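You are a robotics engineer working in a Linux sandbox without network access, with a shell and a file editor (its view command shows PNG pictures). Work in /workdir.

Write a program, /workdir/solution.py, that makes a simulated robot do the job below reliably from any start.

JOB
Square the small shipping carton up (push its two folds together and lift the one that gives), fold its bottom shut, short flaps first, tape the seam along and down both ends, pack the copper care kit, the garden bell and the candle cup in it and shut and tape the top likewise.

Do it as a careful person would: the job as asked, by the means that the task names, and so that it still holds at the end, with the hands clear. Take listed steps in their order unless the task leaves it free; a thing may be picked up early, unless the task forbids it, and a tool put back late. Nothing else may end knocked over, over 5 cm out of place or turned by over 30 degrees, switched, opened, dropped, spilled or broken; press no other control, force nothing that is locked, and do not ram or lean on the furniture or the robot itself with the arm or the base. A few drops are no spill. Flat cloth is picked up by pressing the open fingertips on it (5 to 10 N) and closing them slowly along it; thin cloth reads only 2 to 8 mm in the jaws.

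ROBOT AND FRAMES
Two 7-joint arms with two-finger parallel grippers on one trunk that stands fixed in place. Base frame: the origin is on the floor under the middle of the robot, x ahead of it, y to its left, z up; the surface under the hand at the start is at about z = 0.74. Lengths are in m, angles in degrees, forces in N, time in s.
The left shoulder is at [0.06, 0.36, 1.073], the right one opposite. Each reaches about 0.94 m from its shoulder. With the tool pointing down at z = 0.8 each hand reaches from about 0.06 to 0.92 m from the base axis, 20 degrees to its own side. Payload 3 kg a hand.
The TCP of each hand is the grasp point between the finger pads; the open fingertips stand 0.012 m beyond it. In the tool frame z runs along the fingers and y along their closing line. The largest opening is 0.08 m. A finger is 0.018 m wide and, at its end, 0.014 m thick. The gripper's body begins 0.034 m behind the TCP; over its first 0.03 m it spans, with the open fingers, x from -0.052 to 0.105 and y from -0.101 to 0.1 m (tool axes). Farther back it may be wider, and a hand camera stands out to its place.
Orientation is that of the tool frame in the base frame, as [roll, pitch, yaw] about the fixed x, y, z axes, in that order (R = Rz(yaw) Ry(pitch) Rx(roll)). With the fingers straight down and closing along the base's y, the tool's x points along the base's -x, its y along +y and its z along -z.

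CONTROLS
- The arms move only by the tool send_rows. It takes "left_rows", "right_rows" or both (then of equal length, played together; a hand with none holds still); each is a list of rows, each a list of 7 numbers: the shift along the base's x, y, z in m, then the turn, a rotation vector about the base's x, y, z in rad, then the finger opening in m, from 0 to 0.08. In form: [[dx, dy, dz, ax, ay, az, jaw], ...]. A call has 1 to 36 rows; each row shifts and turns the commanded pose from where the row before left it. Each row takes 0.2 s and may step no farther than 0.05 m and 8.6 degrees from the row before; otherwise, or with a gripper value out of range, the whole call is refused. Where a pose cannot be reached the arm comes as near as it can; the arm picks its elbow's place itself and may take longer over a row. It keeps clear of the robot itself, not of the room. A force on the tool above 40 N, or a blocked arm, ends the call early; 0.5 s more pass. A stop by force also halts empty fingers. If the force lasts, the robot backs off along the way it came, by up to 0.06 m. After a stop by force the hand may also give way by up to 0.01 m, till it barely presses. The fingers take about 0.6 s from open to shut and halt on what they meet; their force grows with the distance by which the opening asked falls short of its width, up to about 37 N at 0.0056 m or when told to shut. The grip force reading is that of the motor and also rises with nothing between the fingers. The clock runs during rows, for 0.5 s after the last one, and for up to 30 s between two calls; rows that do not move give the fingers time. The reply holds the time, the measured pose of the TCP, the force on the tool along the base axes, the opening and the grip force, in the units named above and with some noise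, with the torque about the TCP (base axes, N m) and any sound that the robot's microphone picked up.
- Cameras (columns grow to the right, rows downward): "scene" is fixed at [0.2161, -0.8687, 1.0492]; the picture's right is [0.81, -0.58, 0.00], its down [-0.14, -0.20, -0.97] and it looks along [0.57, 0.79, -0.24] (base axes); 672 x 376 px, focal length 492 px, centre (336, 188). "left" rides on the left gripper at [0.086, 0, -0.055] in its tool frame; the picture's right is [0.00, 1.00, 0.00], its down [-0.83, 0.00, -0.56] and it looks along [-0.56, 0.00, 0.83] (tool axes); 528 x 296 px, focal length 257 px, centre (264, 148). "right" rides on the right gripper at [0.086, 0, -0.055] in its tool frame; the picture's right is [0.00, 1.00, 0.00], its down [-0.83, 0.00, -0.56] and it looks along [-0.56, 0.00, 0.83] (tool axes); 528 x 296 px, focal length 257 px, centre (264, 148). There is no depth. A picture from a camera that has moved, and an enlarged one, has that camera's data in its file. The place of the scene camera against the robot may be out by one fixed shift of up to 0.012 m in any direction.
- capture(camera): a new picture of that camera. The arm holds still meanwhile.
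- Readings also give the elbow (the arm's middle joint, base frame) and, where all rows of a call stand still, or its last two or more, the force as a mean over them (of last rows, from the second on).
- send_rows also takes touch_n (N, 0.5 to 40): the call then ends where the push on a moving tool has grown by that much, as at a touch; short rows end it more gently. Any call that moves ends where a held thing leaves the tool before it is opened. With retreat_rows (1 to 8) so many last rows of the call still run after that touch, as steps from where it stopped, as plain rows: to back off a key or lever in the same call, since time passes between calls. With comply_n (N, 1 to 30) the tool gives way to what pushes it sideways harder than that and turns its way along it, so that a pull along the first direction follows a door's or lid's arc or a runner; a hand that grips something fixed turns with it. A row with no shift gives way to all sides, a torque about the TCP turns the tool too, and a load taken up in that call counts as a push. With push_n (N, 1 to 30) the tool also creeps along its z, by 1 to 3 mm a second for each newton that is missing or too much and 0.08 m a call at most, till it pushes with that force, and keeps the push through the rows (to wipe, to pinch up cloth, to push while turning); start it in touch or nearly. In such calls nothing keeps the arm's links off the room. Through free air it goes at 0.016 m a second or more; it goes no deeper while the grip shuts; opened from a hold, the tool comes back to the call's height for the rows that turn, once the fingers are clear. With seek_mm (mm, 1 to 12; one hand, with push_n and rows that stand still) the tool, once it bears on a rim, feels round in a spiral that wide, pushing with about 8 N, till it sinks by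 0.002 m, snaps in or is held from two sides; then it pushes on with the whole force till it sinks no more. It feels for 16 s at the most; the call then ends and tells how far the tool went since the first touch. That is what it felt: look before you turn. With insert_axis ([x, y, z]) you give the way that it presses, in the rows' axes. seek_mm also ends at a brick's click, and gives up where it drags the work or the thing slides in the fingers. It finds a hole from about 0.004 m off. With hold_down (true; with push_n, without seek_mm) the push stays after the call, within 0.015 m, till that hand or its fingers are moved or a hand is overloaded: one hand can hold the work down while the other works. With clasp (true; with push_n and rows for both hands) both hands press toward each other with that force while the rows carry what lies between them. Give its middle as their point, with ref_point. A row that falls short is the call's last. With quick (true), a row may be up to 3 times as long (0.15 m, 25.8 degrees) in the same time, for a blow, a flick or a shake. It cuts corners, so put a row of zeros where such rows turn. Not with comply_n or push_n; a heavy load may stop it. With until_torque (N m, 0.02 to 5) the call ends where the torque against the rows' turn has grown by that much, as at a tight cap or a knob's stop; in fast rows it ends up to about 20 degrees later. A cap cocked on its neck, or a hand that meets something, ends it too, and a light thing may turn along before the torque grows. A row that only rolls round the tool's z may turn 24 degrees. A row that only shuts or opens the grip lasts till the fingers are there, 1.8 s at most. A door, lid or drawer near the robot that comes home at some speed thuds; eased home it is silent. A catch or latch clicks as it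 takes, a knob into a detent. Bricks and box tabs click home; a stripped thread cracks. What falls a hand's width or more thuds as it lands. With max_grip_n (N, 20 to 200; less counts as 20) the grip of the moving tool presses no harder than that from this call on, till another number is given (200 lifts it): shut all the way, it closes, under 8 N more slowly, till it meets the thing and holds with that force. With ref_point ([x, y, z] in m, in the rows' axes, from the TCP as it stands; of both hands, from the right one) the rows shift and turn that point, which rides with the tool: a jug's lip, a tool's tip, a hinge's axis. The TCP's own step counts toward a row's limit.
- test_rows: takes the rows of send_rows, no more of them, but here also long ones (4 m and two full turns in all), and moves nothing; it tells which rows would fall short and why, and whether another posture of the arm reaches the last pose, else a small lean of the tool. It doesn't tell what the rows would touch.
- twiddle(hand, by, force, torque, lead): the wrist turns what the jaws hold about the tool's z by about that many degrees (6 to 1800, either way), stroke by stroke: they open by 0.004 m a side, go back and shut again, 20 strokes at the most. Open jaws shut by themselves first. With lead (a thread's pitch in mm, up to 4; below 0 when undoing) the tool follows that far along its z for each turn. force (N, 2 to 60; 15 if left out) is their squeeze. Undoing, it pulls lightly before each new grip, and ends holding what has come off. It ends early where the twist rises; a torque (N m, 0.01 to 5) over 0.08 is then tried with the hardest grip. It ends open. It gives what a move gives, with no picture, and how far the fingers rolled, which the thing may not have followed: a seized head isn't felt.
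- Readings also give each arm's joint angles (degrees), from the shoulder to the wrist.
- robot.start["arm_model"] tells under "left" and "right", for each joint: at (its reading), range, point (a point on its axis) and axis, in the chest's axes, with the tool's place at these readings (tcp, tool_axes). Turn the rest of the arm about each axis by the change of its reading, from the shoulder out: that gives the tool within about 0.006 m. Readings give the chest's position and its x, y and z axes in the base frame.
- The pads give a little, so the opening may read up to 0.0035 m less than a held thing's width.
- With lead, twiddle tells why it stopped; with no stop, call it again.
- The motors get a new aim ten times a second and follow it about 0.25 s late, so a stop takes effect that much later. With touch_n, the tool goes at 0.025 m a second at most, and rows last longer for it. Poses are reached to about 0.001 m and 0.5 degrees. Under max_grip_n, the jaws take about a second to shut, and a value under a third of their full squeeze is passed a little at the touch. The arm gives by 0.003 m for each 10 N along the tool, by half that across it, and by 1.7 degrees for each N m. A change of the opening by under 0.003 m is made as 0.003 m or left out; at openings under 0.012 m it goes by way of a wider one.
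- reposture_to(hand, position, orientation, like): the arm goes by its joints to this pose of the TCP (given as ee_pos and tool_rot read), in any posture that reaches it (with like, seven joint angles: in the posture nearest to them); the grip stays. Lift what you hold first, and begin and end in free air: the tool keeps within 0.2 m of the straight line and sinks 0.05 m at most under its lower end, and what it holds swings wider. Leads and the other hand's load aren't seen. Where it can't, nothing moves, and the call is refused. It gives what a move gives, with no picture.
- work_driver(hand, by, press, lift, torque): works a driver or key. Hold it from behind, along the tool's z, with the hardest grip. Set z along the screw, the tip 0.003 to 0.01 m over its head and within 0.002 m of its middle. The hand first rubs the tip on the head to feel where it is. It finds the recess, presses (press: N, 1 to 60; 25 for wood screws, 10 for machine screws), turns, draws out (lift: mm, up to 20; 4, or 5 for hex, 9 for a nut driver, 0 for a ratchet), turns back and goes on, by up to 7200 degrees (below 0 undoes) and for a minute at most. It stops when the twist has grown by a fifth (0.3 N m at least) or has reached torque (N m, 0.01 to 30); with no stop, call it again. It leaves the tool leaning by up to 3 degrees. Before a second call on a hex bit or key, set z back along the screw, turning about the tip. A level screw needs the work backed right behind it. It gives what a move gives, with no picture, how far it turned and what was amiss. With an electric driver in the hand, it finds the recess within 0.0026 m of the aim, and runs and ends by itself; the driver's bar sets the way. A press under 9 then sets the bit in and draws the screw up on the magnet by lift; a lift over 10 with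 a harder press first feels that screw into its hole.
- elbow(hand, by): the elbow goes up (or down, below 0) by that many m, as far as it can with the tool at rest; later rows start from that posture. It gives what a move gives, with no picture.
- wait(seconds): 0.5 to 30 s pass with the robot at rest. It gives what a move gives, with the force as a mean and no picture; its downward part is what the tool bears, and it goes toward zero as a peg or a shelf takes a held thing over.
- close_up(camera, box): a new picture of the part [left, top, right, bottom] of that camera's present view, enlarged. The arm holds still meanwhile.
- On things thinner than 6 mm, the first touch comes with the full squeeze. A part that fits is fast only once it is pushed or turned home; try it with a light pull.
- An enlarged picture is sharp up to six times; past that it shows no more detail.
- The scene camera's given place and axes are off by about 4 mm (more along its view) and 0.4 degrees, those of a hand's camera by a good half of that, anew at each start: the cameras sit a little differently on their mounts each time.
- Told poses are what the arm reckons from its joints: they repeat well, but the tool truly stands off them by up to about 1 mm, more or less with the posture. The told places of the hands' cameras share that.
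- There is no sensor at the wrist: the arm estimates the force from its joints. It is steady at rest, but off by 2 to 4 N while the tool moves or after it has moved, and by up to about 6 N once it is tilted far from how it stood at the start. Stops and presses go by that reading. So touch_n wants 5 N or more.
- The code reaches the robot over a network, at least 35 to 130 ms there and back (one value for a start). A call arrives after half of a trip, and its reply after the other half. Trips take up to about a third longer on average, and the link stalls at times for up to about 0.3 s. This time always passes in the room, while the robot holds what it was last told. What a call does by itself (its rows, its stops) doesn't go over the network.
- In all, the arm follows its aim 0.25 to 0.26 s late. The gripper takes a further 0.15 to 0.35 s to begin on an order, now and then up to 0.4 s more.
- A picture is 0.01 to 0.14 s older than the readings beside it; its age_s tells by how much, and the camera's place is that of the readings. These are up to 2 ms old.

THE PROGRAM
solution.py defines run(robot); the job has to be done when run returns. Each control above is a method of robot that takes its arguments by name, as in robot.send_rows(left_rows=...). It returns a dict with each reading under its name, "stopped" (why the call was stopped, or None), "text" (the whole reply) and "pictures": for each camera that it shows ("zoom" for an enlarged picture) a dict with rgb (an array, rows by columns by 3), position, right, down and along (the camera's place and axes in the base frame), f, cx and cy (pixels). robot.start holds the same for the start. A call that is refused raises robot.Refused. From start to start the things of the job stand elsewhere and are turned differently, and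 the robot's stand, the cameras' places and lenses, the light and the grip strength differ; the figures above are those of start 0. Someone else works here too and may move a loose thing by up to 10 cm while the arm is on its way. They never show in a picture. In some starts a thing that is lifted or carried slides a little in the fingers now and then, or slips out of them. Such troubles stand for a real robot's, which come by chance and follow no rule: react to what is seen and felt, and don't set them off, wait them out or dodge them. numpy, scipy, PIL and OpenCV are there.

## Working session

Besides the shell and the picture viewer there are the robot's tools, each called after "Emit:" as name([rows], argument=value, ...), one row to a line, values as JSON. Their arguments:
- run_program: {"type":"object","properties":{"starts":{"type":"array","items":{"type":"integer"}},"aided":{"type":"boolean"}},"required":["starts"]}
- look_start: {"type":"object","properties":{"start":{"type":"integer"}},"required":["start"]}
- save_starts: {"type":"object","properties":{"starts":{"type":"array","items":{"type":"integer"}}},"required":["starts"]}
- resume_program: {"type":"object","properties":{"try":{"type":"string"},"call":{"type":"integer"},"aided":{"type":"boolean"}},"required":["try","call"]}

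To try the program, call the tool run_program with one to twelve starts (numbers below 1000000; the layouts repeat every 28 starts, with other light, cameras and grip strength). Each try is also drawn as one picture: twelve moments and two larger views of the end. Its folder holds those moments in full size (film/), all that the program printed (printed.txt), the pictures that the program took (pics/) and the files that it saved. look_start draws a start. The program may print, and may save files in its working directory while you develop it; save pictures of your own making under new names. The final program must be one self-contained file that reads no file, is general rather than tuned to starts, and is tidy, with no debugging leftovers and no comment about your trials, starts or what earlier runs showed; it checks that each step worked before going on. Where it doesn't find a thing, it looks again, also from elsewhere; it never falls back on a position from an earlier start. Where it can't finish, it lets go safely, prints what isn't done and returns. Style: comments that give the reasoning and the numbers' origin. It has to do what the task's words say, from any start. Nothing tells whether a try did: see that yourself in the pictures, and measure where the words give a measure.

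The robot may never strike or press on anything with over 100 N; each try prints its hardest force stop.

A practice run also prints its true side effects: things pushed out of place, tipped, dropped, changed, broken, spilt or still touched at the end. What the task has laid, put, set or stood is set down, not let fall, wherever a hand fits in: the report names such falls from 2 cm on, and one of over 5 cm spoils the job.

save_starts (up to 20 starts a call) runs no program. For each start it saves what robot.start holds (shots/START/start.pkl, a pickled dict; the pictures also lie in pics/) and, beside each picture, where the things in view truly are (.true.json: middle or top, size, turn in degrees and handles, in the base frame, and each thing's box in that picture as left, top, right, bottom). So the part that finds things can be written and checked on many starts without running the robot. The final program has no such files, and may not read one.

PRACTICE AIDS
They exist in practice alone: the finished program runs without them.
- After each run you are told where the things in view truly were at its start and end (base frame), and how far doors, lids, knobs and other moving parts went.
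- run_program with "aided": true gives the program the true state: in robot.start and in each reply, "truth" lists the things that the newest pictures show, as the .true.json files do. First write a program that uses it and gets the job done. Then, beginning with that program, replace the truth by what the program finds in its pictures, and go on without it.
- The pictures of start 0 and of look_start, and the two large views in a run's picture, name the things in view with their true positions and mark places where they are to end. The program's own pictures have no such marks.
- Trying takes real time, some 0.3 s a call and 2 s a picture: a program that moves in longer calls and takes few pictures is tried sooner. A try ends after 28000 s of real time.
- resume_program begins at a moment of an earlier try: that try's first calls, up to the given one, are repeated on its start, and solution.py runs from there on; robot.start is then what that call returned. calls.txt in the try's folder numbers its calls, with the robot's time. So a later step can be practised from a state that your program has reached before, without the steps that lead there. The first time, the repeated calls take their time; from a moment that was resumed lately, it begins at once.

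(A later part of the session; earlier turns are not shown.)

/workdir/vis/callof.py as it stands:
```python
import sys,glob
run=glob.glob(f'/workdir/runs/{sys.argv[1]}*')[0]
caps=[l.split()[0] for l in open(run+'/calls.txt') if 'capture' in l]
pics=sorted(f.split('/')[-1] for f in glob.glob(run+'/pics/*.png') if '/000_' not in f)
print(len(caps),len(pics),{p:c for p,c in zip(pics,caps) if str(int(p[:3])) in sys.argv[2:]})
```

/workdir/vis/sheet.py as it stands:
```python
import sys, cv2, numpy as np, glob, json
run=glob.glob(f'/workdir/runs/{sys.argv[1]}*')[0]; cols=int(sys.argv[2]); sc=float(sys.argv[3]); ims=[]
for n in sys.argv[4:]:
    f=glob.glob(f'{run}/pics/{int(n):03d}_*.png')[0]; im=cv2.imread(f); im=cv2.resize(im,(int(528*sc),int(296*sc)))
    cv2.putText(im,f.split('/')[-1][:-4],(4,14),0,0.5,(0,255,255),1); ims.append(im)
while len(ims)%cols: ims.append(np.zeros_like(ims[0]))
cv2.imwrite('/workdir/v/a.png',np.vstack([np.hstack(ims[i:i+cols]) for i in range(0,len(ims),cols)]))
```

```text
truly, at the start (base frame, m): small shipping carton middle [0.716, -0.219, 0.742], turned -64.0 degrees; copper care kit middle [0.749, 0.054, 0.756], turned -32.0 degrees; small shipping carton inside top [0.671, -0.24, 0.818], turned -64.0 degrees; garden bell middle [0.868, 0.016, 0.765], turned -12.0 degrees; candle cup middle [0.707, 0.174, 0.759], turned -45.0 degrees; small shipping carton left bottom flap middle [0.619, -0.226, 0.748], turned to 0.0 degrees (shut 90.0, open 0.0); small shipping carton front bottom flap middle [0.631, -0.26, 0.742], turned to 0.0 degrees (shut 90.0, open 0.0); small shipping carton left wall middle [0.7, -0.187, 0.748], turned to 2.0 degrees (shut 90.0, open 0.0); small shipping carton back bottom flap middle [0.696, -0.394, 0.751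], turned to 0.0 degrees (shut 90.0, open 0.0); small shipping carton right bottom flap middle [0.715, -0.424, 0.744], turned to -0.0 degrees (shut 90.0, open 0.0); small shipping carton back wall middle [0.781, -0.354, 0.751], turned to 178.0 degrees (shut 90.0, open 0.0); small shipping carton left top flap middle [0.781, -0.148, 0.748], turned to 0.0 degrees (shut 90.0, open 0.0); small shipping carton front top flap middle [0.8, -0.178, 0.742], turned to 0.0 degrees (shut 90.0, open 0.0)
truly, at the end (base frame, m): small shipping carton middle [0.679, -0.024, 0.797], turned 0.0 degrees; small shipping carton front top flap middle [0.679, -0.062, 0.853], turned to 90.4 degrees (shut 90.0, open 0.0); small shipping carton left top flap middle [0.609, -0.1, 0.846], turned to 94.1 degrees (shut 90.0, open 0.0); small shipping carton back top flap middle [0.686, -0.139, 0.853], turned to 90.2 degrees (shut 90.0, open 0.0); small shipping carton left wall middle [0.571, -0.102, 0.797], turned to 87.4 degrees (shut 90.0, open 0.0); small shipping carton back wall middle [0.686, -0.177, 0.797], turned to 92.6 degrees (shut 90.0, open 0.0)
truly, parts that move: small shipping carton left bottom flap turns from 90 (shut) to 0 (open) degrees: 0 at the start, 0 to 155.6 on the way, 89.7 at the end; small shipping carton front bottom flap turns from 90 (shut) to 0 (open) degrees: 0 at the start, 0 to 90.4 on the way, 90 at the end; small shipping carton left wall turns from 90 (shut) to 0 (open) degrees: 2 at the start, 2 to 130.6 on the way, 87.4 at the end; small shipping carton back bottom flap turns from 90 (shut) to 0 (open) degrees: 0 at the start, -3.8 to 90.5 on the way, 90 at the end; small shipping carton right bottom flap turns from 90 (shut) to 0 (open) degrees: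 -0 at the start, -0 to 164.4 on the way, 93.8 at the end; small shipping carton back wall turns from 90 (shut) to 0 (open) degrees: 178 at the start, 49.4 to 178 on the way, 92.6 at the end; small shipping carton left top flap turns from 90 (shut) to 0 (open) degrees: 0 at the start, 0 to 158.1 on the way, 94.1 at the end; small shipping carton front top flap turns from 90 (shut) to 0 (open) degrees: 0 at the start, -118.9 to 90.4 on the way, 90.4 at the end
Trying to pack the bell: stopped in row 4 (left hand): the held thing left the tool; the commanded pose is now the measured one
The goods are packed and the carton is taped at both ends.

start 228: the program ran to its end; ended at 788 s after 448 calls; force stops 0; side effects: none; picture: runs/138_start228/film.png
truly, at the start (base frame, m): small shipping carton middle [0.74, -0.125, 0.742], turned -90.0 degrees; copper care kit middle [0.681, 0.082, 0.756], turned -103.0 degrees; small shipping carton inside top [0.69, -0.125, 0.818], turned -90.0 degrees; garden bell middle [0.877, 0.151, 0.765], turned -125.0 degrees; candle cup middle [0.784, 0.282, 0.759], turned -101.0 degrees; small shipping carton back bottom flap middle [0.646, -0.275, 0.751], turned to 0.0 degrees (shut 90.0, open 0.0); small shipping carton right bottom flap middle [0.65, -0.31, 0.744], turned to -0.0 degrees (shut 90.0, open 0.0); small shipping carton front bottom flap middle [0.646, -0.125, 0.742], turned to 0.0 degrees (shut 90.0, open 0.0); small shipping carton left bottom flap middle [0.65, -0.09, 0.748], turned to 0.0 degrees (shut 90.0, open 0.0); small shipping carton back wall middle [0.74, -0.275, 0.751], turned to 178.0 degrees (shut 90.0, open 0.0); small shipping carton left wall middle [0.74, -0.09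, 0.748], turned to 2.0 degrees (shut 90.0, open 0.0); small shipping carton back top flap middle [0.834, -0.275, 0.751], turned to 0.0 degrees (shut 90.0, open 0.0); small shipping carton front top flap middle [0.834, -0.125, 0.742], turned to 0.0 degrees (shut 90.0, open 0.0); small shipping carton left top flap middle [0.83, -0.09, 0.748], turned to 0.0 degrees (shut 90.0, open 0.0)
truly, at the end (base frame, m): small shipping carton middle [0.669, -0.023, 0.797], turned 1.0 degrees; small shipping carton front top flap middle [0.67, -0.061, 0.853], turned to 90.4 degrees (shut 90.0, open 0.0); small shipping carton back top flap middle [0.677, -0.139, 0.853], turned to 90.2 degrees (shut 90.0, open 0.0); small shipping carton left top flap middle [0.6, -0.099, 0.846], turned to 94.9 degrees (shut 90.0, open 0.0); small shipping carton back wall middle [0.677, -0.177, 0.797], turned to 92.5 degrees (shut 90.0, open 0.0); small shipping carton left wall middle [0.562, -0.101, 0.797], turned to 87.5 degrees (shut 90.0, open 0.0)
truly, parts that move: small shipping carton back bottom flap turns from 90 (shut) to 0 (open) degrees: 0 at the start, -4.7 to 90.5 on the way, 90 at the end; small shipping carton right bottom flap turns from 90 (shut) to 0 (open) degrees: -0 at the start, -0 to 160.4 on the way, 91.5 at the end; small shipping carton front bottom flap turns from 90 (shut) to 0 (open) degrees: 0 at the start, 0 to 90.4 on the way, 90 at the end; small shipping carton left bottom flap turns from 90 (shut) to 0 (open) degrees: 0 at the start, 0 to 159.6 on the way, 91.4 at the end; small shipping carton back wall turns from 90 (shut) to 0 (open) degrees: 178 at the start, 50.1 to 178 on the way, 92.5 at the end; small shipping carton left wall turns from 90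 (shut) to 0 (open) degrees: 2 at the start, 2 to 129.9 on the way, 87.5 at the end; small shipping carton back top flap turns from 90 (shut) to 0 (open) degrees: 0 at the start, -118.9 to 90.4 on the way, 90.2 at the end; small shipping carton front top flap turns from 90 (shut) to 0 (open) degrees: 0 at the start, -118.4 to 90.4 on the way, 90.4 at the end
Trying to move the goods aside: the kit does not lie as it was seen
Trying to tape the top: stopped in row 5 (right hand): the held thing left the tool; the commanded pose is now the measured one
The goods are packed and the carton is taped at both ends.

start 229: the program ran to its end; ended at 781 s after 447 calls; force stops 0; side effects: none; picture: runs/138_start229/film.png
truly, at the start (base frame, m): small shipping carton middle [0.702, -0.107, 0.742], turned -67.0 degrees; copper care kit middle [0.73, 0.305, 0.756], turned -64.0 degrees; small shipping carton inside top [0.657, -0.126, 0.818], turned -67.0 degrees; garden bell middle [0.745, 0.08, 0.765], turned 8.0 degrees; candle cup middle [0.614, 0.137, 0.759], turned 120.0 degrees; small shipping carton front bottom flap middle [0.616, -0.143, 0.742], turned to 0.0 degrees (shut 90.0, open 0.0); small shipping carton left bottom flap middle [0.606, -0.109, 0.748], turned to 0.0 degrees (shut 90.0, open 0.0); small shipping carton back bottom flap middle [0.674, -0.281, 0.751], turned to 0.0 degrees (shut 90.0, open 0.0); small shipping carton left wall middle [0.689, -0.074, 0.748], turned to 2.0 degrees (shut 90.0, open 0.0); small shipping carton back wall middle [0.761, -0.245, 0.751], turned to 178.0 degrees (shut 90.0, open 0.0); small shipping carton left top flap middle [0.772, -0.039, 0.748], turned to 0.0 degrees (shut 90.0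, open 0.0); small shipping carton front top flap middle [0.789, -0.07, 0.742], turned to 0.0 degrees (shut 90.0, open 0.0); small shipping carton back top flap middle [0.847, -0.208, 0.751], turned to 0.0 degrees (shut 90.0, open 0.0)
truly, at the end (base frame, m): small shipping carton middle [0.677, -0.023, 0.797], turned 0.0 degrees; small shipping carton front top flap middle [0.677, -0.061, 0.853], turned to 90.4 degrees (shut 90.0, open 0.0); small shipping carton left top flap middle [0.606, -0.098, 0.847], turned to 93.8 degrees (shut 90.0, open 0.0); small shipping carton back top flap middle [0.683, -0.138, 0.853], turned to 90.2 degrees (shut 90.0, open 0.0); small shipping carton left wall middle [0.568, -0.1, 0.797], turned to 87.4 degrees (shut 90.0, open 0.0); small shipping carton back wall middle [0.684, -0.176, 0.797], turned to 92.6 degrees (shut 90.0, open 0.0); small shipping carton right top flap middle [0.754, -0.101, 0.846], turned to 95.1 degrees (shut 90.0, open 0.0)
truly, parts that move: small shipping carton front bottom flap turns from 90 (shut) to 0 (open) degrees: 0 at the start, 0 to 90.4 on the way, 90 at the end; small shipping carton left bottom flap turns from 90 (shut) to 0 (open) degrees: 0 at the start, 0 to 154.6 on the way, 89.7 at the end; small shipping carton back bottom flap turns from 90 (shut) to 0 (open) degrees: 0 at the start, -4.9 to 90.5 on the way, 90 at the end; small shipping carton left wall turns from 90 (shut) to 0 (open) degrees: 2 at the start, 2 to 130.7 on the way, 87.4 at the end; small shipping carton back wall turns from 90 (shut) to 0 (open) degrees: 178 at the start, 49.3 to 178 on the way, 92.6 at the end; small shipping carton left top flap turns from 90 (shut) to 0 (open) degrees: 0 at the start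, 0 to 158 on the way, 93.8 at the end; small shipping carton front top flap turns from 90 (shut) to 0 (open) degrees: 0 at the start, -119.3 to 90.4 on the way, 90.4 at the end; small shipping carton back top flap turns from 90 (shut) to 0 (open) degrees: 0 at the start, -120.6 to 90.4 on the way, 90.2 at the end
Trying to pack the bell: stopped in row 4 (left hand): the held thing left the tool; the commanded pose is now the measured one
Trying to tape the top: stopped in row 15 (right hand): the held thing left the tool; the commanded pose is now the measured one
The goods are packed and the carton is taped at both ends.

start 230: the program ran to its end; ended at 754 s after 435 calls; force stops 0; side effects: none; picture: runs/138_start230/film.png
truly, at the start (base frame, m): small shipping carton middle [0.748, -0.161, 0.742], turned -90.0 degrees; copper care kit middle [0.725, 0.039, 0.756], turned 18.0 degrees; small shipping carton inside top [0.698, -0.161, 0.818], turned -90.0 degrees; garden bell middle [0.837, 0.063, 0.765], turned -103.0 degrees; candle cup middle [0.73, 0.147, 0.759], turned -70.0 degrees; small shipping carton back bottom flap middle [0.654, -0.311, 0.751], turned to 0.0 degrees (shut 90.0, open 0.0); small shipping carton right bottom flap middle [0.658, -0.347, 0.744], turned to -0.0 degrees (shut 90.0, open 0.0); small shipping carton front bottom flap middle [0.654, -0.162, 0.742], turned to 0.0 degrees (shut 90.0, open 0.0); small shipping carton back wall middle [0.748, -0.311, 0.751], turned to 178.0 degrees (shut 90.0, open 0.0); small shipping carton left bottom flap middle [0.658, -0.126, 0.748], turned to 0.0 degrees (shut 90.0, open 0.0); small shipping carton right wall middle [0.748, -0.347, 0.744], turned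 to 2.0 degrees (shut 90.0, open 0.0); small shipping carton left wall middle [0.748, -0.126, 0.748], turned to 2.0 degrees (shut 90.0, open 0.0); small shipping carton back top flap middle [0.842, -0.311, 0.751], turned to 0.0 degrees (shut 90.0, open 0.0); small shipping carton right top flap middle [0.838, -0.346, 0.744], turned to -0.0 degrees (shut 90.0, open 0.0); small shipping carton front top flap middle [0.842, -0.161, 0.742], turned to 0.0 degrees (shut 90.0, open 0.0); small shipping carton left top flap middle [0.838, -0.126, 0.748], turned to 0.0 degrees (shut 90.0, open 0.0)
truly, at the end (base frame, m): small shipping carton middle [0.676, -0.022, 0.797], turned 1.0 degrees; small shipping carton front top flap middle [0.676, -0.06, 0.853], turned to 90.4 degrees (shut 90.0, open 0.0); small shipping carton left top flap middle [0.606, -0.099, 0.847], turned to 93.6 degrees (shut 90.0, open 0.0); small shipping carton back top flap middle [0.684, -0.137, 0.853], turned to 90.1 degrees (shut 90.0, open 0.0); small shipping carton left wall middle [0.568, -0.101, 0.797], turned to 87.4 degrees (shut 90.0, open 0.0); small shipping carton back wall middle [0.685, -0.176, 0.797], turned to 92.6 degrees (shut 90.0, open 0.0)
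truly, parts that move: small shipping carton back bottom flap turns from 90 (shut) to 0 (open) degrees: 0 at the start, -4.1 to 90.5 on the way, 90 at the end; small shipping carton right bottom flap turns from 90 (shut) to 0 (open) degrees: -0 at the start, -0 to 161.6 on the way, 92 at the end; small shipping carton front bottom flap turns from 90 (shut) to 0 (open) degrees: 0 at the start, 0 to 90.4 on the way, 90 at the end; small shipping carton back wall turns from 90 (shut) to 0 (open) degrees: 178 at the start, 49.6 to 178 on the way, 92.6 at the end; small shipping carton left bottom flap turns from 90 (shut) to 0 (open) degrees: 0 at the start, 0 to 157 on the way, 89.9 at the end; small shipping carton right wall turns from 90 (shut) to 0 (open) degrees: 2 at the start, 2 to 130.4 on the way, 87.4 at the end; small shipping carton left wall turns from 90 (shut) to 0 (open) degrees: 2 at the start, 2 to 130.4 on the way, 87.4 at the end; small shipping carton back top flap turns from 90 (shut) to 0 (open) degrees: 0 at the start, -119.1 to 90.4 on the way, 90.1 at the end
Trying to pack the care kit: the kit is not between the fingers
The goods are packed and the carton is taped at both ends.

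start 231: the program ran to its end; ended at 714 s after 405 calls; force stops 0; side effects: none; picture: runs/138_start231/film.png
truly, at the start (base frame, m): small shipping carton middle [0.76, -0.193, 0.742], turned -91.0 degrees; copper care kit middle [0.8, 0.232, 0.756], turned 109.0 degrees; small shipping carton inside top [0.711, -0.192, 0.818], turned -91.0 degrees; garden bell middle [0.777, 0.04, 0.765], turned -12.0 degrees; candle cup middle [0.704, 0.251, 0.759], turned 57.0 degrees; small shipping carton back bottom flap middle [0.664, -0.341, 0.751], turned to 0.0 degrees (shut 90.0, open 0.0); small shipping carton front bottom flap middle [0.666, -0.191, 0.742], turned to 0.0 degrees (shut 90.0, open 0.0); small shipping carton left bottom flap middle [0.671, -0.156, 0.748], turned to 0.0 degrees (shut 90.0, open 0.0); small shipping carton right bottom flap middle [0.667, -0.376, 0.744], turned to -0.0 degrees (shut 90.0, open 0.0); small shipping carton back wall middle [0.758, -0.343, 0.751], turned to 178.0 degrees (shut 90.0, open 0.0); small shipping carton left wall middle [0.761, -0.158, 0.748], turned to 2.0 degrees (shut 90.0, open 0.0)
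truly, at the end (base frame, m): small shipping carton middle [0.677, -0.023, 0.797], turned 1.0 degrees; small shipping carton front top flap middle [0.677, -0.061, 0.853], turned to 90.4 degrees (shut 90.0, open 0.0); small shipping carton left top flap middle [0.607, -0.099, 0.846], turned to 94.6 degrees (shut 90.0, open 0.0); small shipping carton back top flap middle [0.685, -0.138, 0.853], turned to 90.2 degrees (shut 90.0, open 0.0); small shipping carton left wall middle [0.569, -0.102, 0.797], turned to 87.4 degrees (shut 90.0, open 0.0); small shipping carton back wall middle [0.686, -0.176, 0.797], turned to 92.6 degrees (shut 90.0, open 0.0)
truly, parts that move: small shipping carton back bottom flap turns from 90 (shut) to 0 (open) degrees: 0 at the start, -2.9 to 90.5 on the way, 90 at the end; small shipping carton front bottom flap turns from 90 (shut) to 0 (open) degrees: 0 at the start, 0 to 90.4 on the way, 90 at the end; small shipping carton left bottom flap turns from 90 (shut) to 0 (open) degrees: 0 at the start, 0 to 158.2 on the way, 90.6 at the end; small shipping carton right bottom flap turns from 90 (shut) to 0 (open) degrees: -0 at the start, -0 to 161.6 on the way, 92 at the end; small shipping carton back wall turns from 90 (shut) to 0 (open) degrees: 178 at the start, 49.3 to 178 on the way, 92.6 at the end; small shipping carton left wall turns from 90 (shut) to 0 (open) degrees: 2 at the start, 2 to 130.7 on the way, 87.4 at the end; small shipping carton left top flap turns from 90 (shut) to 0 (open) degrees: 0 at the start, -0.1 to 159.4 on the way, 94.6 at the end; small shipping carton front top flap turns from 90 (shut) to 0 (open) degrees: 0 at the start, -118.9 to 90.4 on the way, 90.4 at the end
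The goods are packed and the carton is taped at both ends.
```

```bash
cd /workdir && cat vis/q_verify.py | head -40; python3 vis/q_verify.py 138
```

```text
exec(open('vis/lib.py').read())
# per run: bottom near/far, packed interior, top near/far, each cropped round the box
ims=[];lab=[]
def pose_of(m):
    A=np.array([m[k] for k in ('right','down','along')]); C=np.array([EY,np.cross(CAMERA_ALONG,EY),CAMERA_ALONG]); R=A.T@C
    return np.array(m['position'])-R@CAMERA_AT,R
def crop(m,P,w=0.15):
    c=proj(m,P)[0]; z=(P-np.array(m['position']))@np.array(m['along']); h=m['f']*w/z
    M=np.array([[100/h,0,100-100*c[0]/h],[0,100/h,75-100*c[1]/h]]); im=cv2.warpAffine(m['rgb'],M,(200,150),flags=cv2.INTER_CUBIC)
    return np.uint8(np.clip(im*(170/np.percentile(im,90)),0,255))
for d in sorted(glob.glob(f'runs/{sys.argv[1]}_*')):
    P=[(f,loadpic(f)) for f in sorted(glob.glob(d+'/pics/*_left.png')+glob.glob(d+'/pics/*_right.png'))]
    far=[i for i,(f,m) in enumerate(P) if 'right' in f[-10:] and abs(pose_of(m)[0][0]-0.805)<0.03 and abs(pose_of(m)[0][1]+0.12)<0.03 and pose_of(m)[1][0,0]>0.85 and pose_of(m)[1][2,2]<-0.85]
    inv=[i for i in far if pose_of(P[i][1])[0][2]>0.98]; up=[i for i in far if pose_of(P[i][1])[0][2]<0.98]
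    ins=[i for i,(f,m) in enumerate(P) if 'left' in f[-10:] and np.linalg.norm(pose_of(m)[0]-(0.678,-0.13,1.0))<0.02 and abs(pose_of(m)[1][2,2]+cos(30))<0.01]
    row=[]
    for L,z in ((inv,0.926),(up,0.853)):
        row+= [crop(P[L[-1]-1][1],vec(0.62,-0.1,z-0.01)),crop(P[L[-1]][1],vec(0.79,-0.1,z-0.02),0.09)] if L else [np.zeros((150,200,3),np.uint8)]*2
    row.insert(2,crop(P[ins[-1]][1],vec(0.678,-0.1,0.79),0.12) if ins else np.zeros((150,200,3),np.uint8))
    ims+=row; lab+=[d[-3:]+' '+t for t in ('bottom near','bottom far','inside','top near','top far')]
sheet(ims,cols=10,labels=lab,scale=0.9)
```

View /workdir/v/a.png

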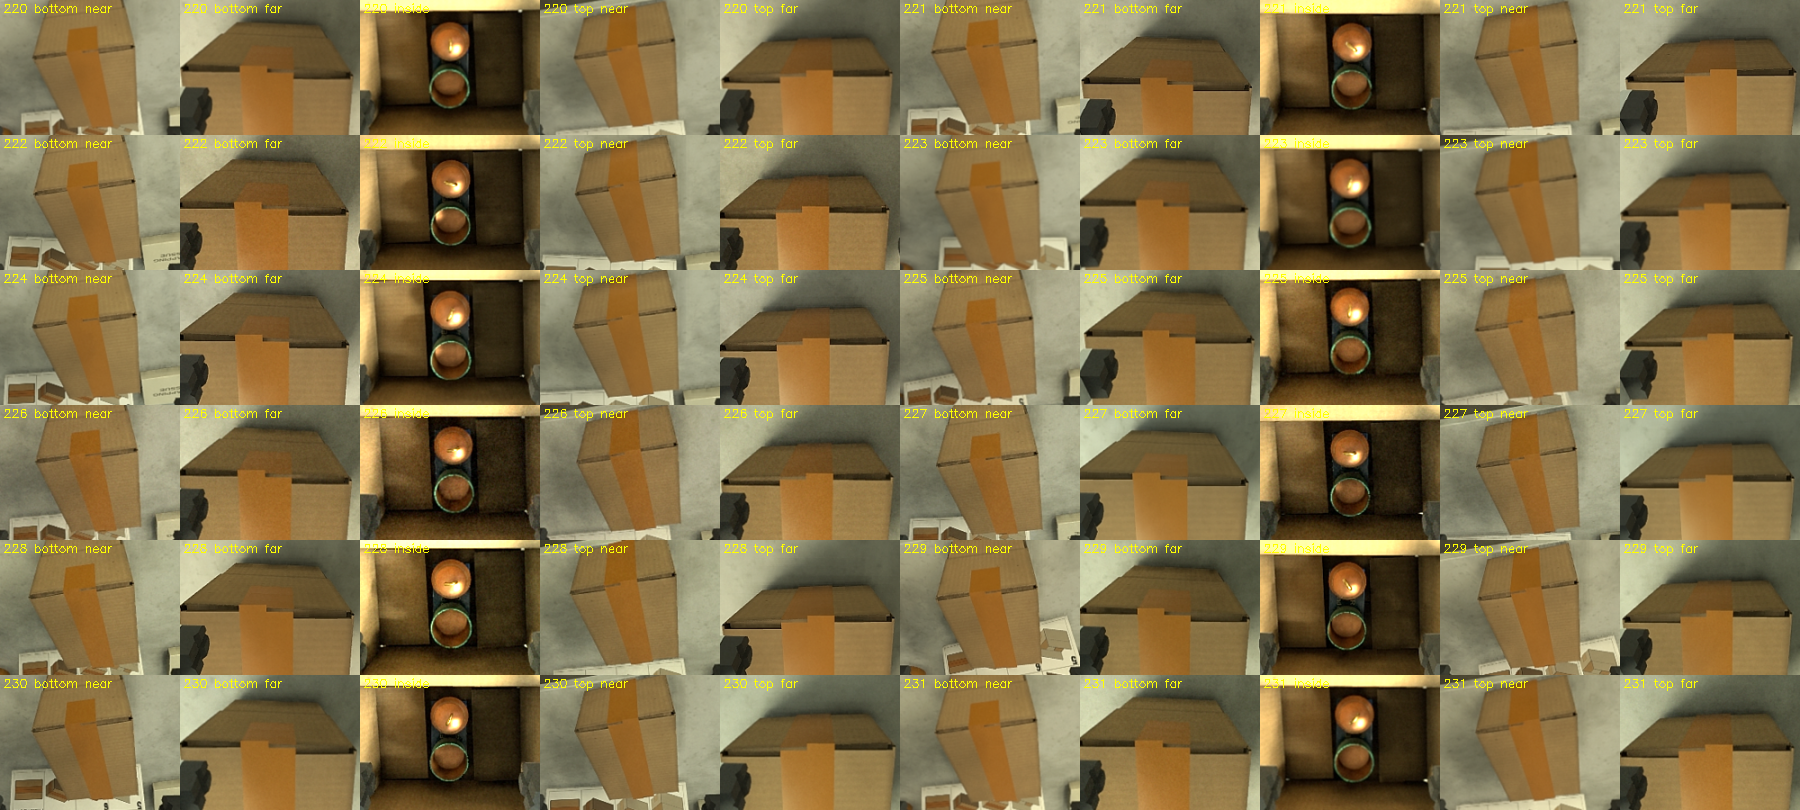

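```bash
cd /workdir && sed -n '60,135p' runs/138_start224/calls.txt | awk '{printf "%s:%s:%s ", $1,$2,substr($4,1,4)}'; echo; python3 vis/callof.py 138_start224 $(seq 85 160)
```

```text
60:96.5:capt 61:99.0:send 62:100.1:send 63:101.9:send 64:103.0:send 65:105.0:send 66:105.1:capt 67:107.9:send 68:110.1:repo 69:111.3:repo 70:111.4:capt 71:111.4:capt 72:114.0:send 73:114.1:capt 74:118.2:send 75:118.3:capt 76:121.3:send 77:122.4:repo 78:124.9:send 79:125.0:capt 80:129.2:send 81:129.2:capt 82:132.2:send 83:133.4:repo 84:136.5:send 85:136.6:capt 86:136.7:capt 87:138.4:send 88:139.6:send 89:141.1:send 90:143.9:send 91:145.0:send 92:148.3:send 93:152.4:send 94:154.7:send 95:155.9:repo 96:158.3:send 97:158.4:capt 98:158.4:capt 99:161.4:send 100:161.5:capt 101:164.4:send 102:164.4:capt 103:164.5:capt 104:167.7:send 105:167.7:capt 106:167.8:capt 107:169.4:send 108:170.6:send 109:172.1:send 110:174.9:send 111:176.4:send 112:179.7:send 113:183.8:send 114:185.4:send 115:205.9:wait 116:208.9:send 117:211.4:send 118:213.3:repo 119:213.4:capt 120:213.4:capt 121:217.5:send 122:217.6:capt 123:217.7:capt 124:219.1:send 125:220.6:send 126:225.6:send 127:226.7:send 128:228.1:send 129:229.8:send 130:232.8:send 131:234.0:repo 132:235.2:repo 133:235.3:capt 134:235.4:capt 135:238.2:send 
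146 146 {'087_left.png': '70', '088_right.png': '71', '091_left.png': '73', '093_left.png': '75', '098_right.png': '79', '101_right.png': '81', '106_left.png': '85', '107_right.png': '86', '120_left.png': '97', '121_right.png': '98', '124_right.png': '100', '126_left.png': '102', '127_right.png': '103', '129_left.png': '105', '130_right.png': '106', '146_left.png': '119', '147_right.png': '120', '150_left.png': '122', '151_right.png': '123'}
```

```bash
cd /workdir && python3 vis/sheet.py 138_start224 3 0.8 106 107 120 121 129 130; ls runs/138_start224/film
```

```text
00_0s.png
01_22s.png
02_65s.png
03_91s.png
04_129s.png
05_161s.png
06_243s.png
07_312s.png
08_433s.png
09_539s.png
10_705s.png
11_778s.png
```

View /workdir/v/a.png

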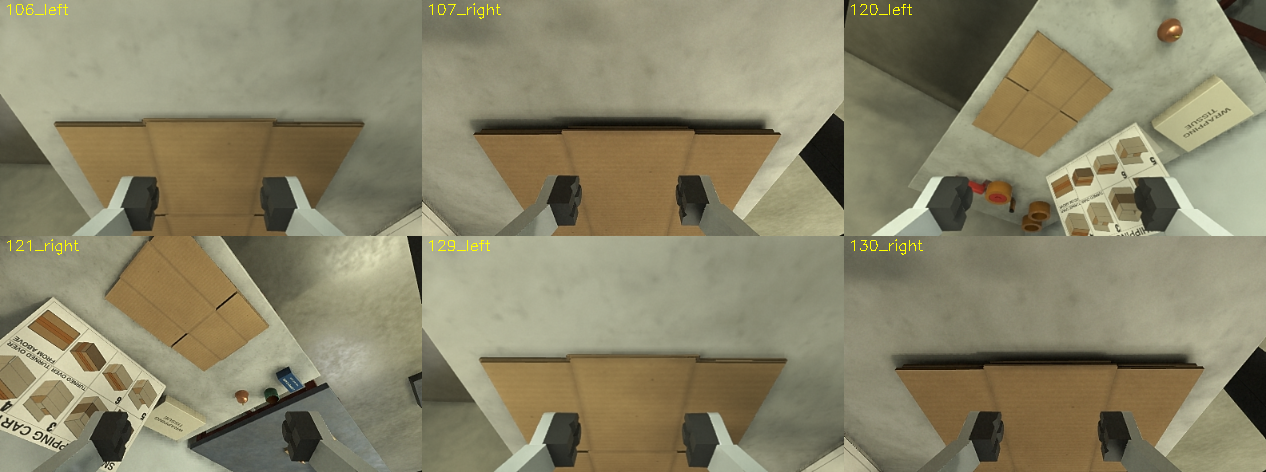

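```bash
cd /workdir && cmp solution.py runs/138_start231/solution.py && echo "identical to the tested file" && python3 -m py_compile solution.py && grep -c -i -E "truth|# DEV|pickle|imread|imwrite|[^_a-z]open\(" solution.py; wc -l solution.py
```

```text
identical to the tested file
0
2198 solution.py
```

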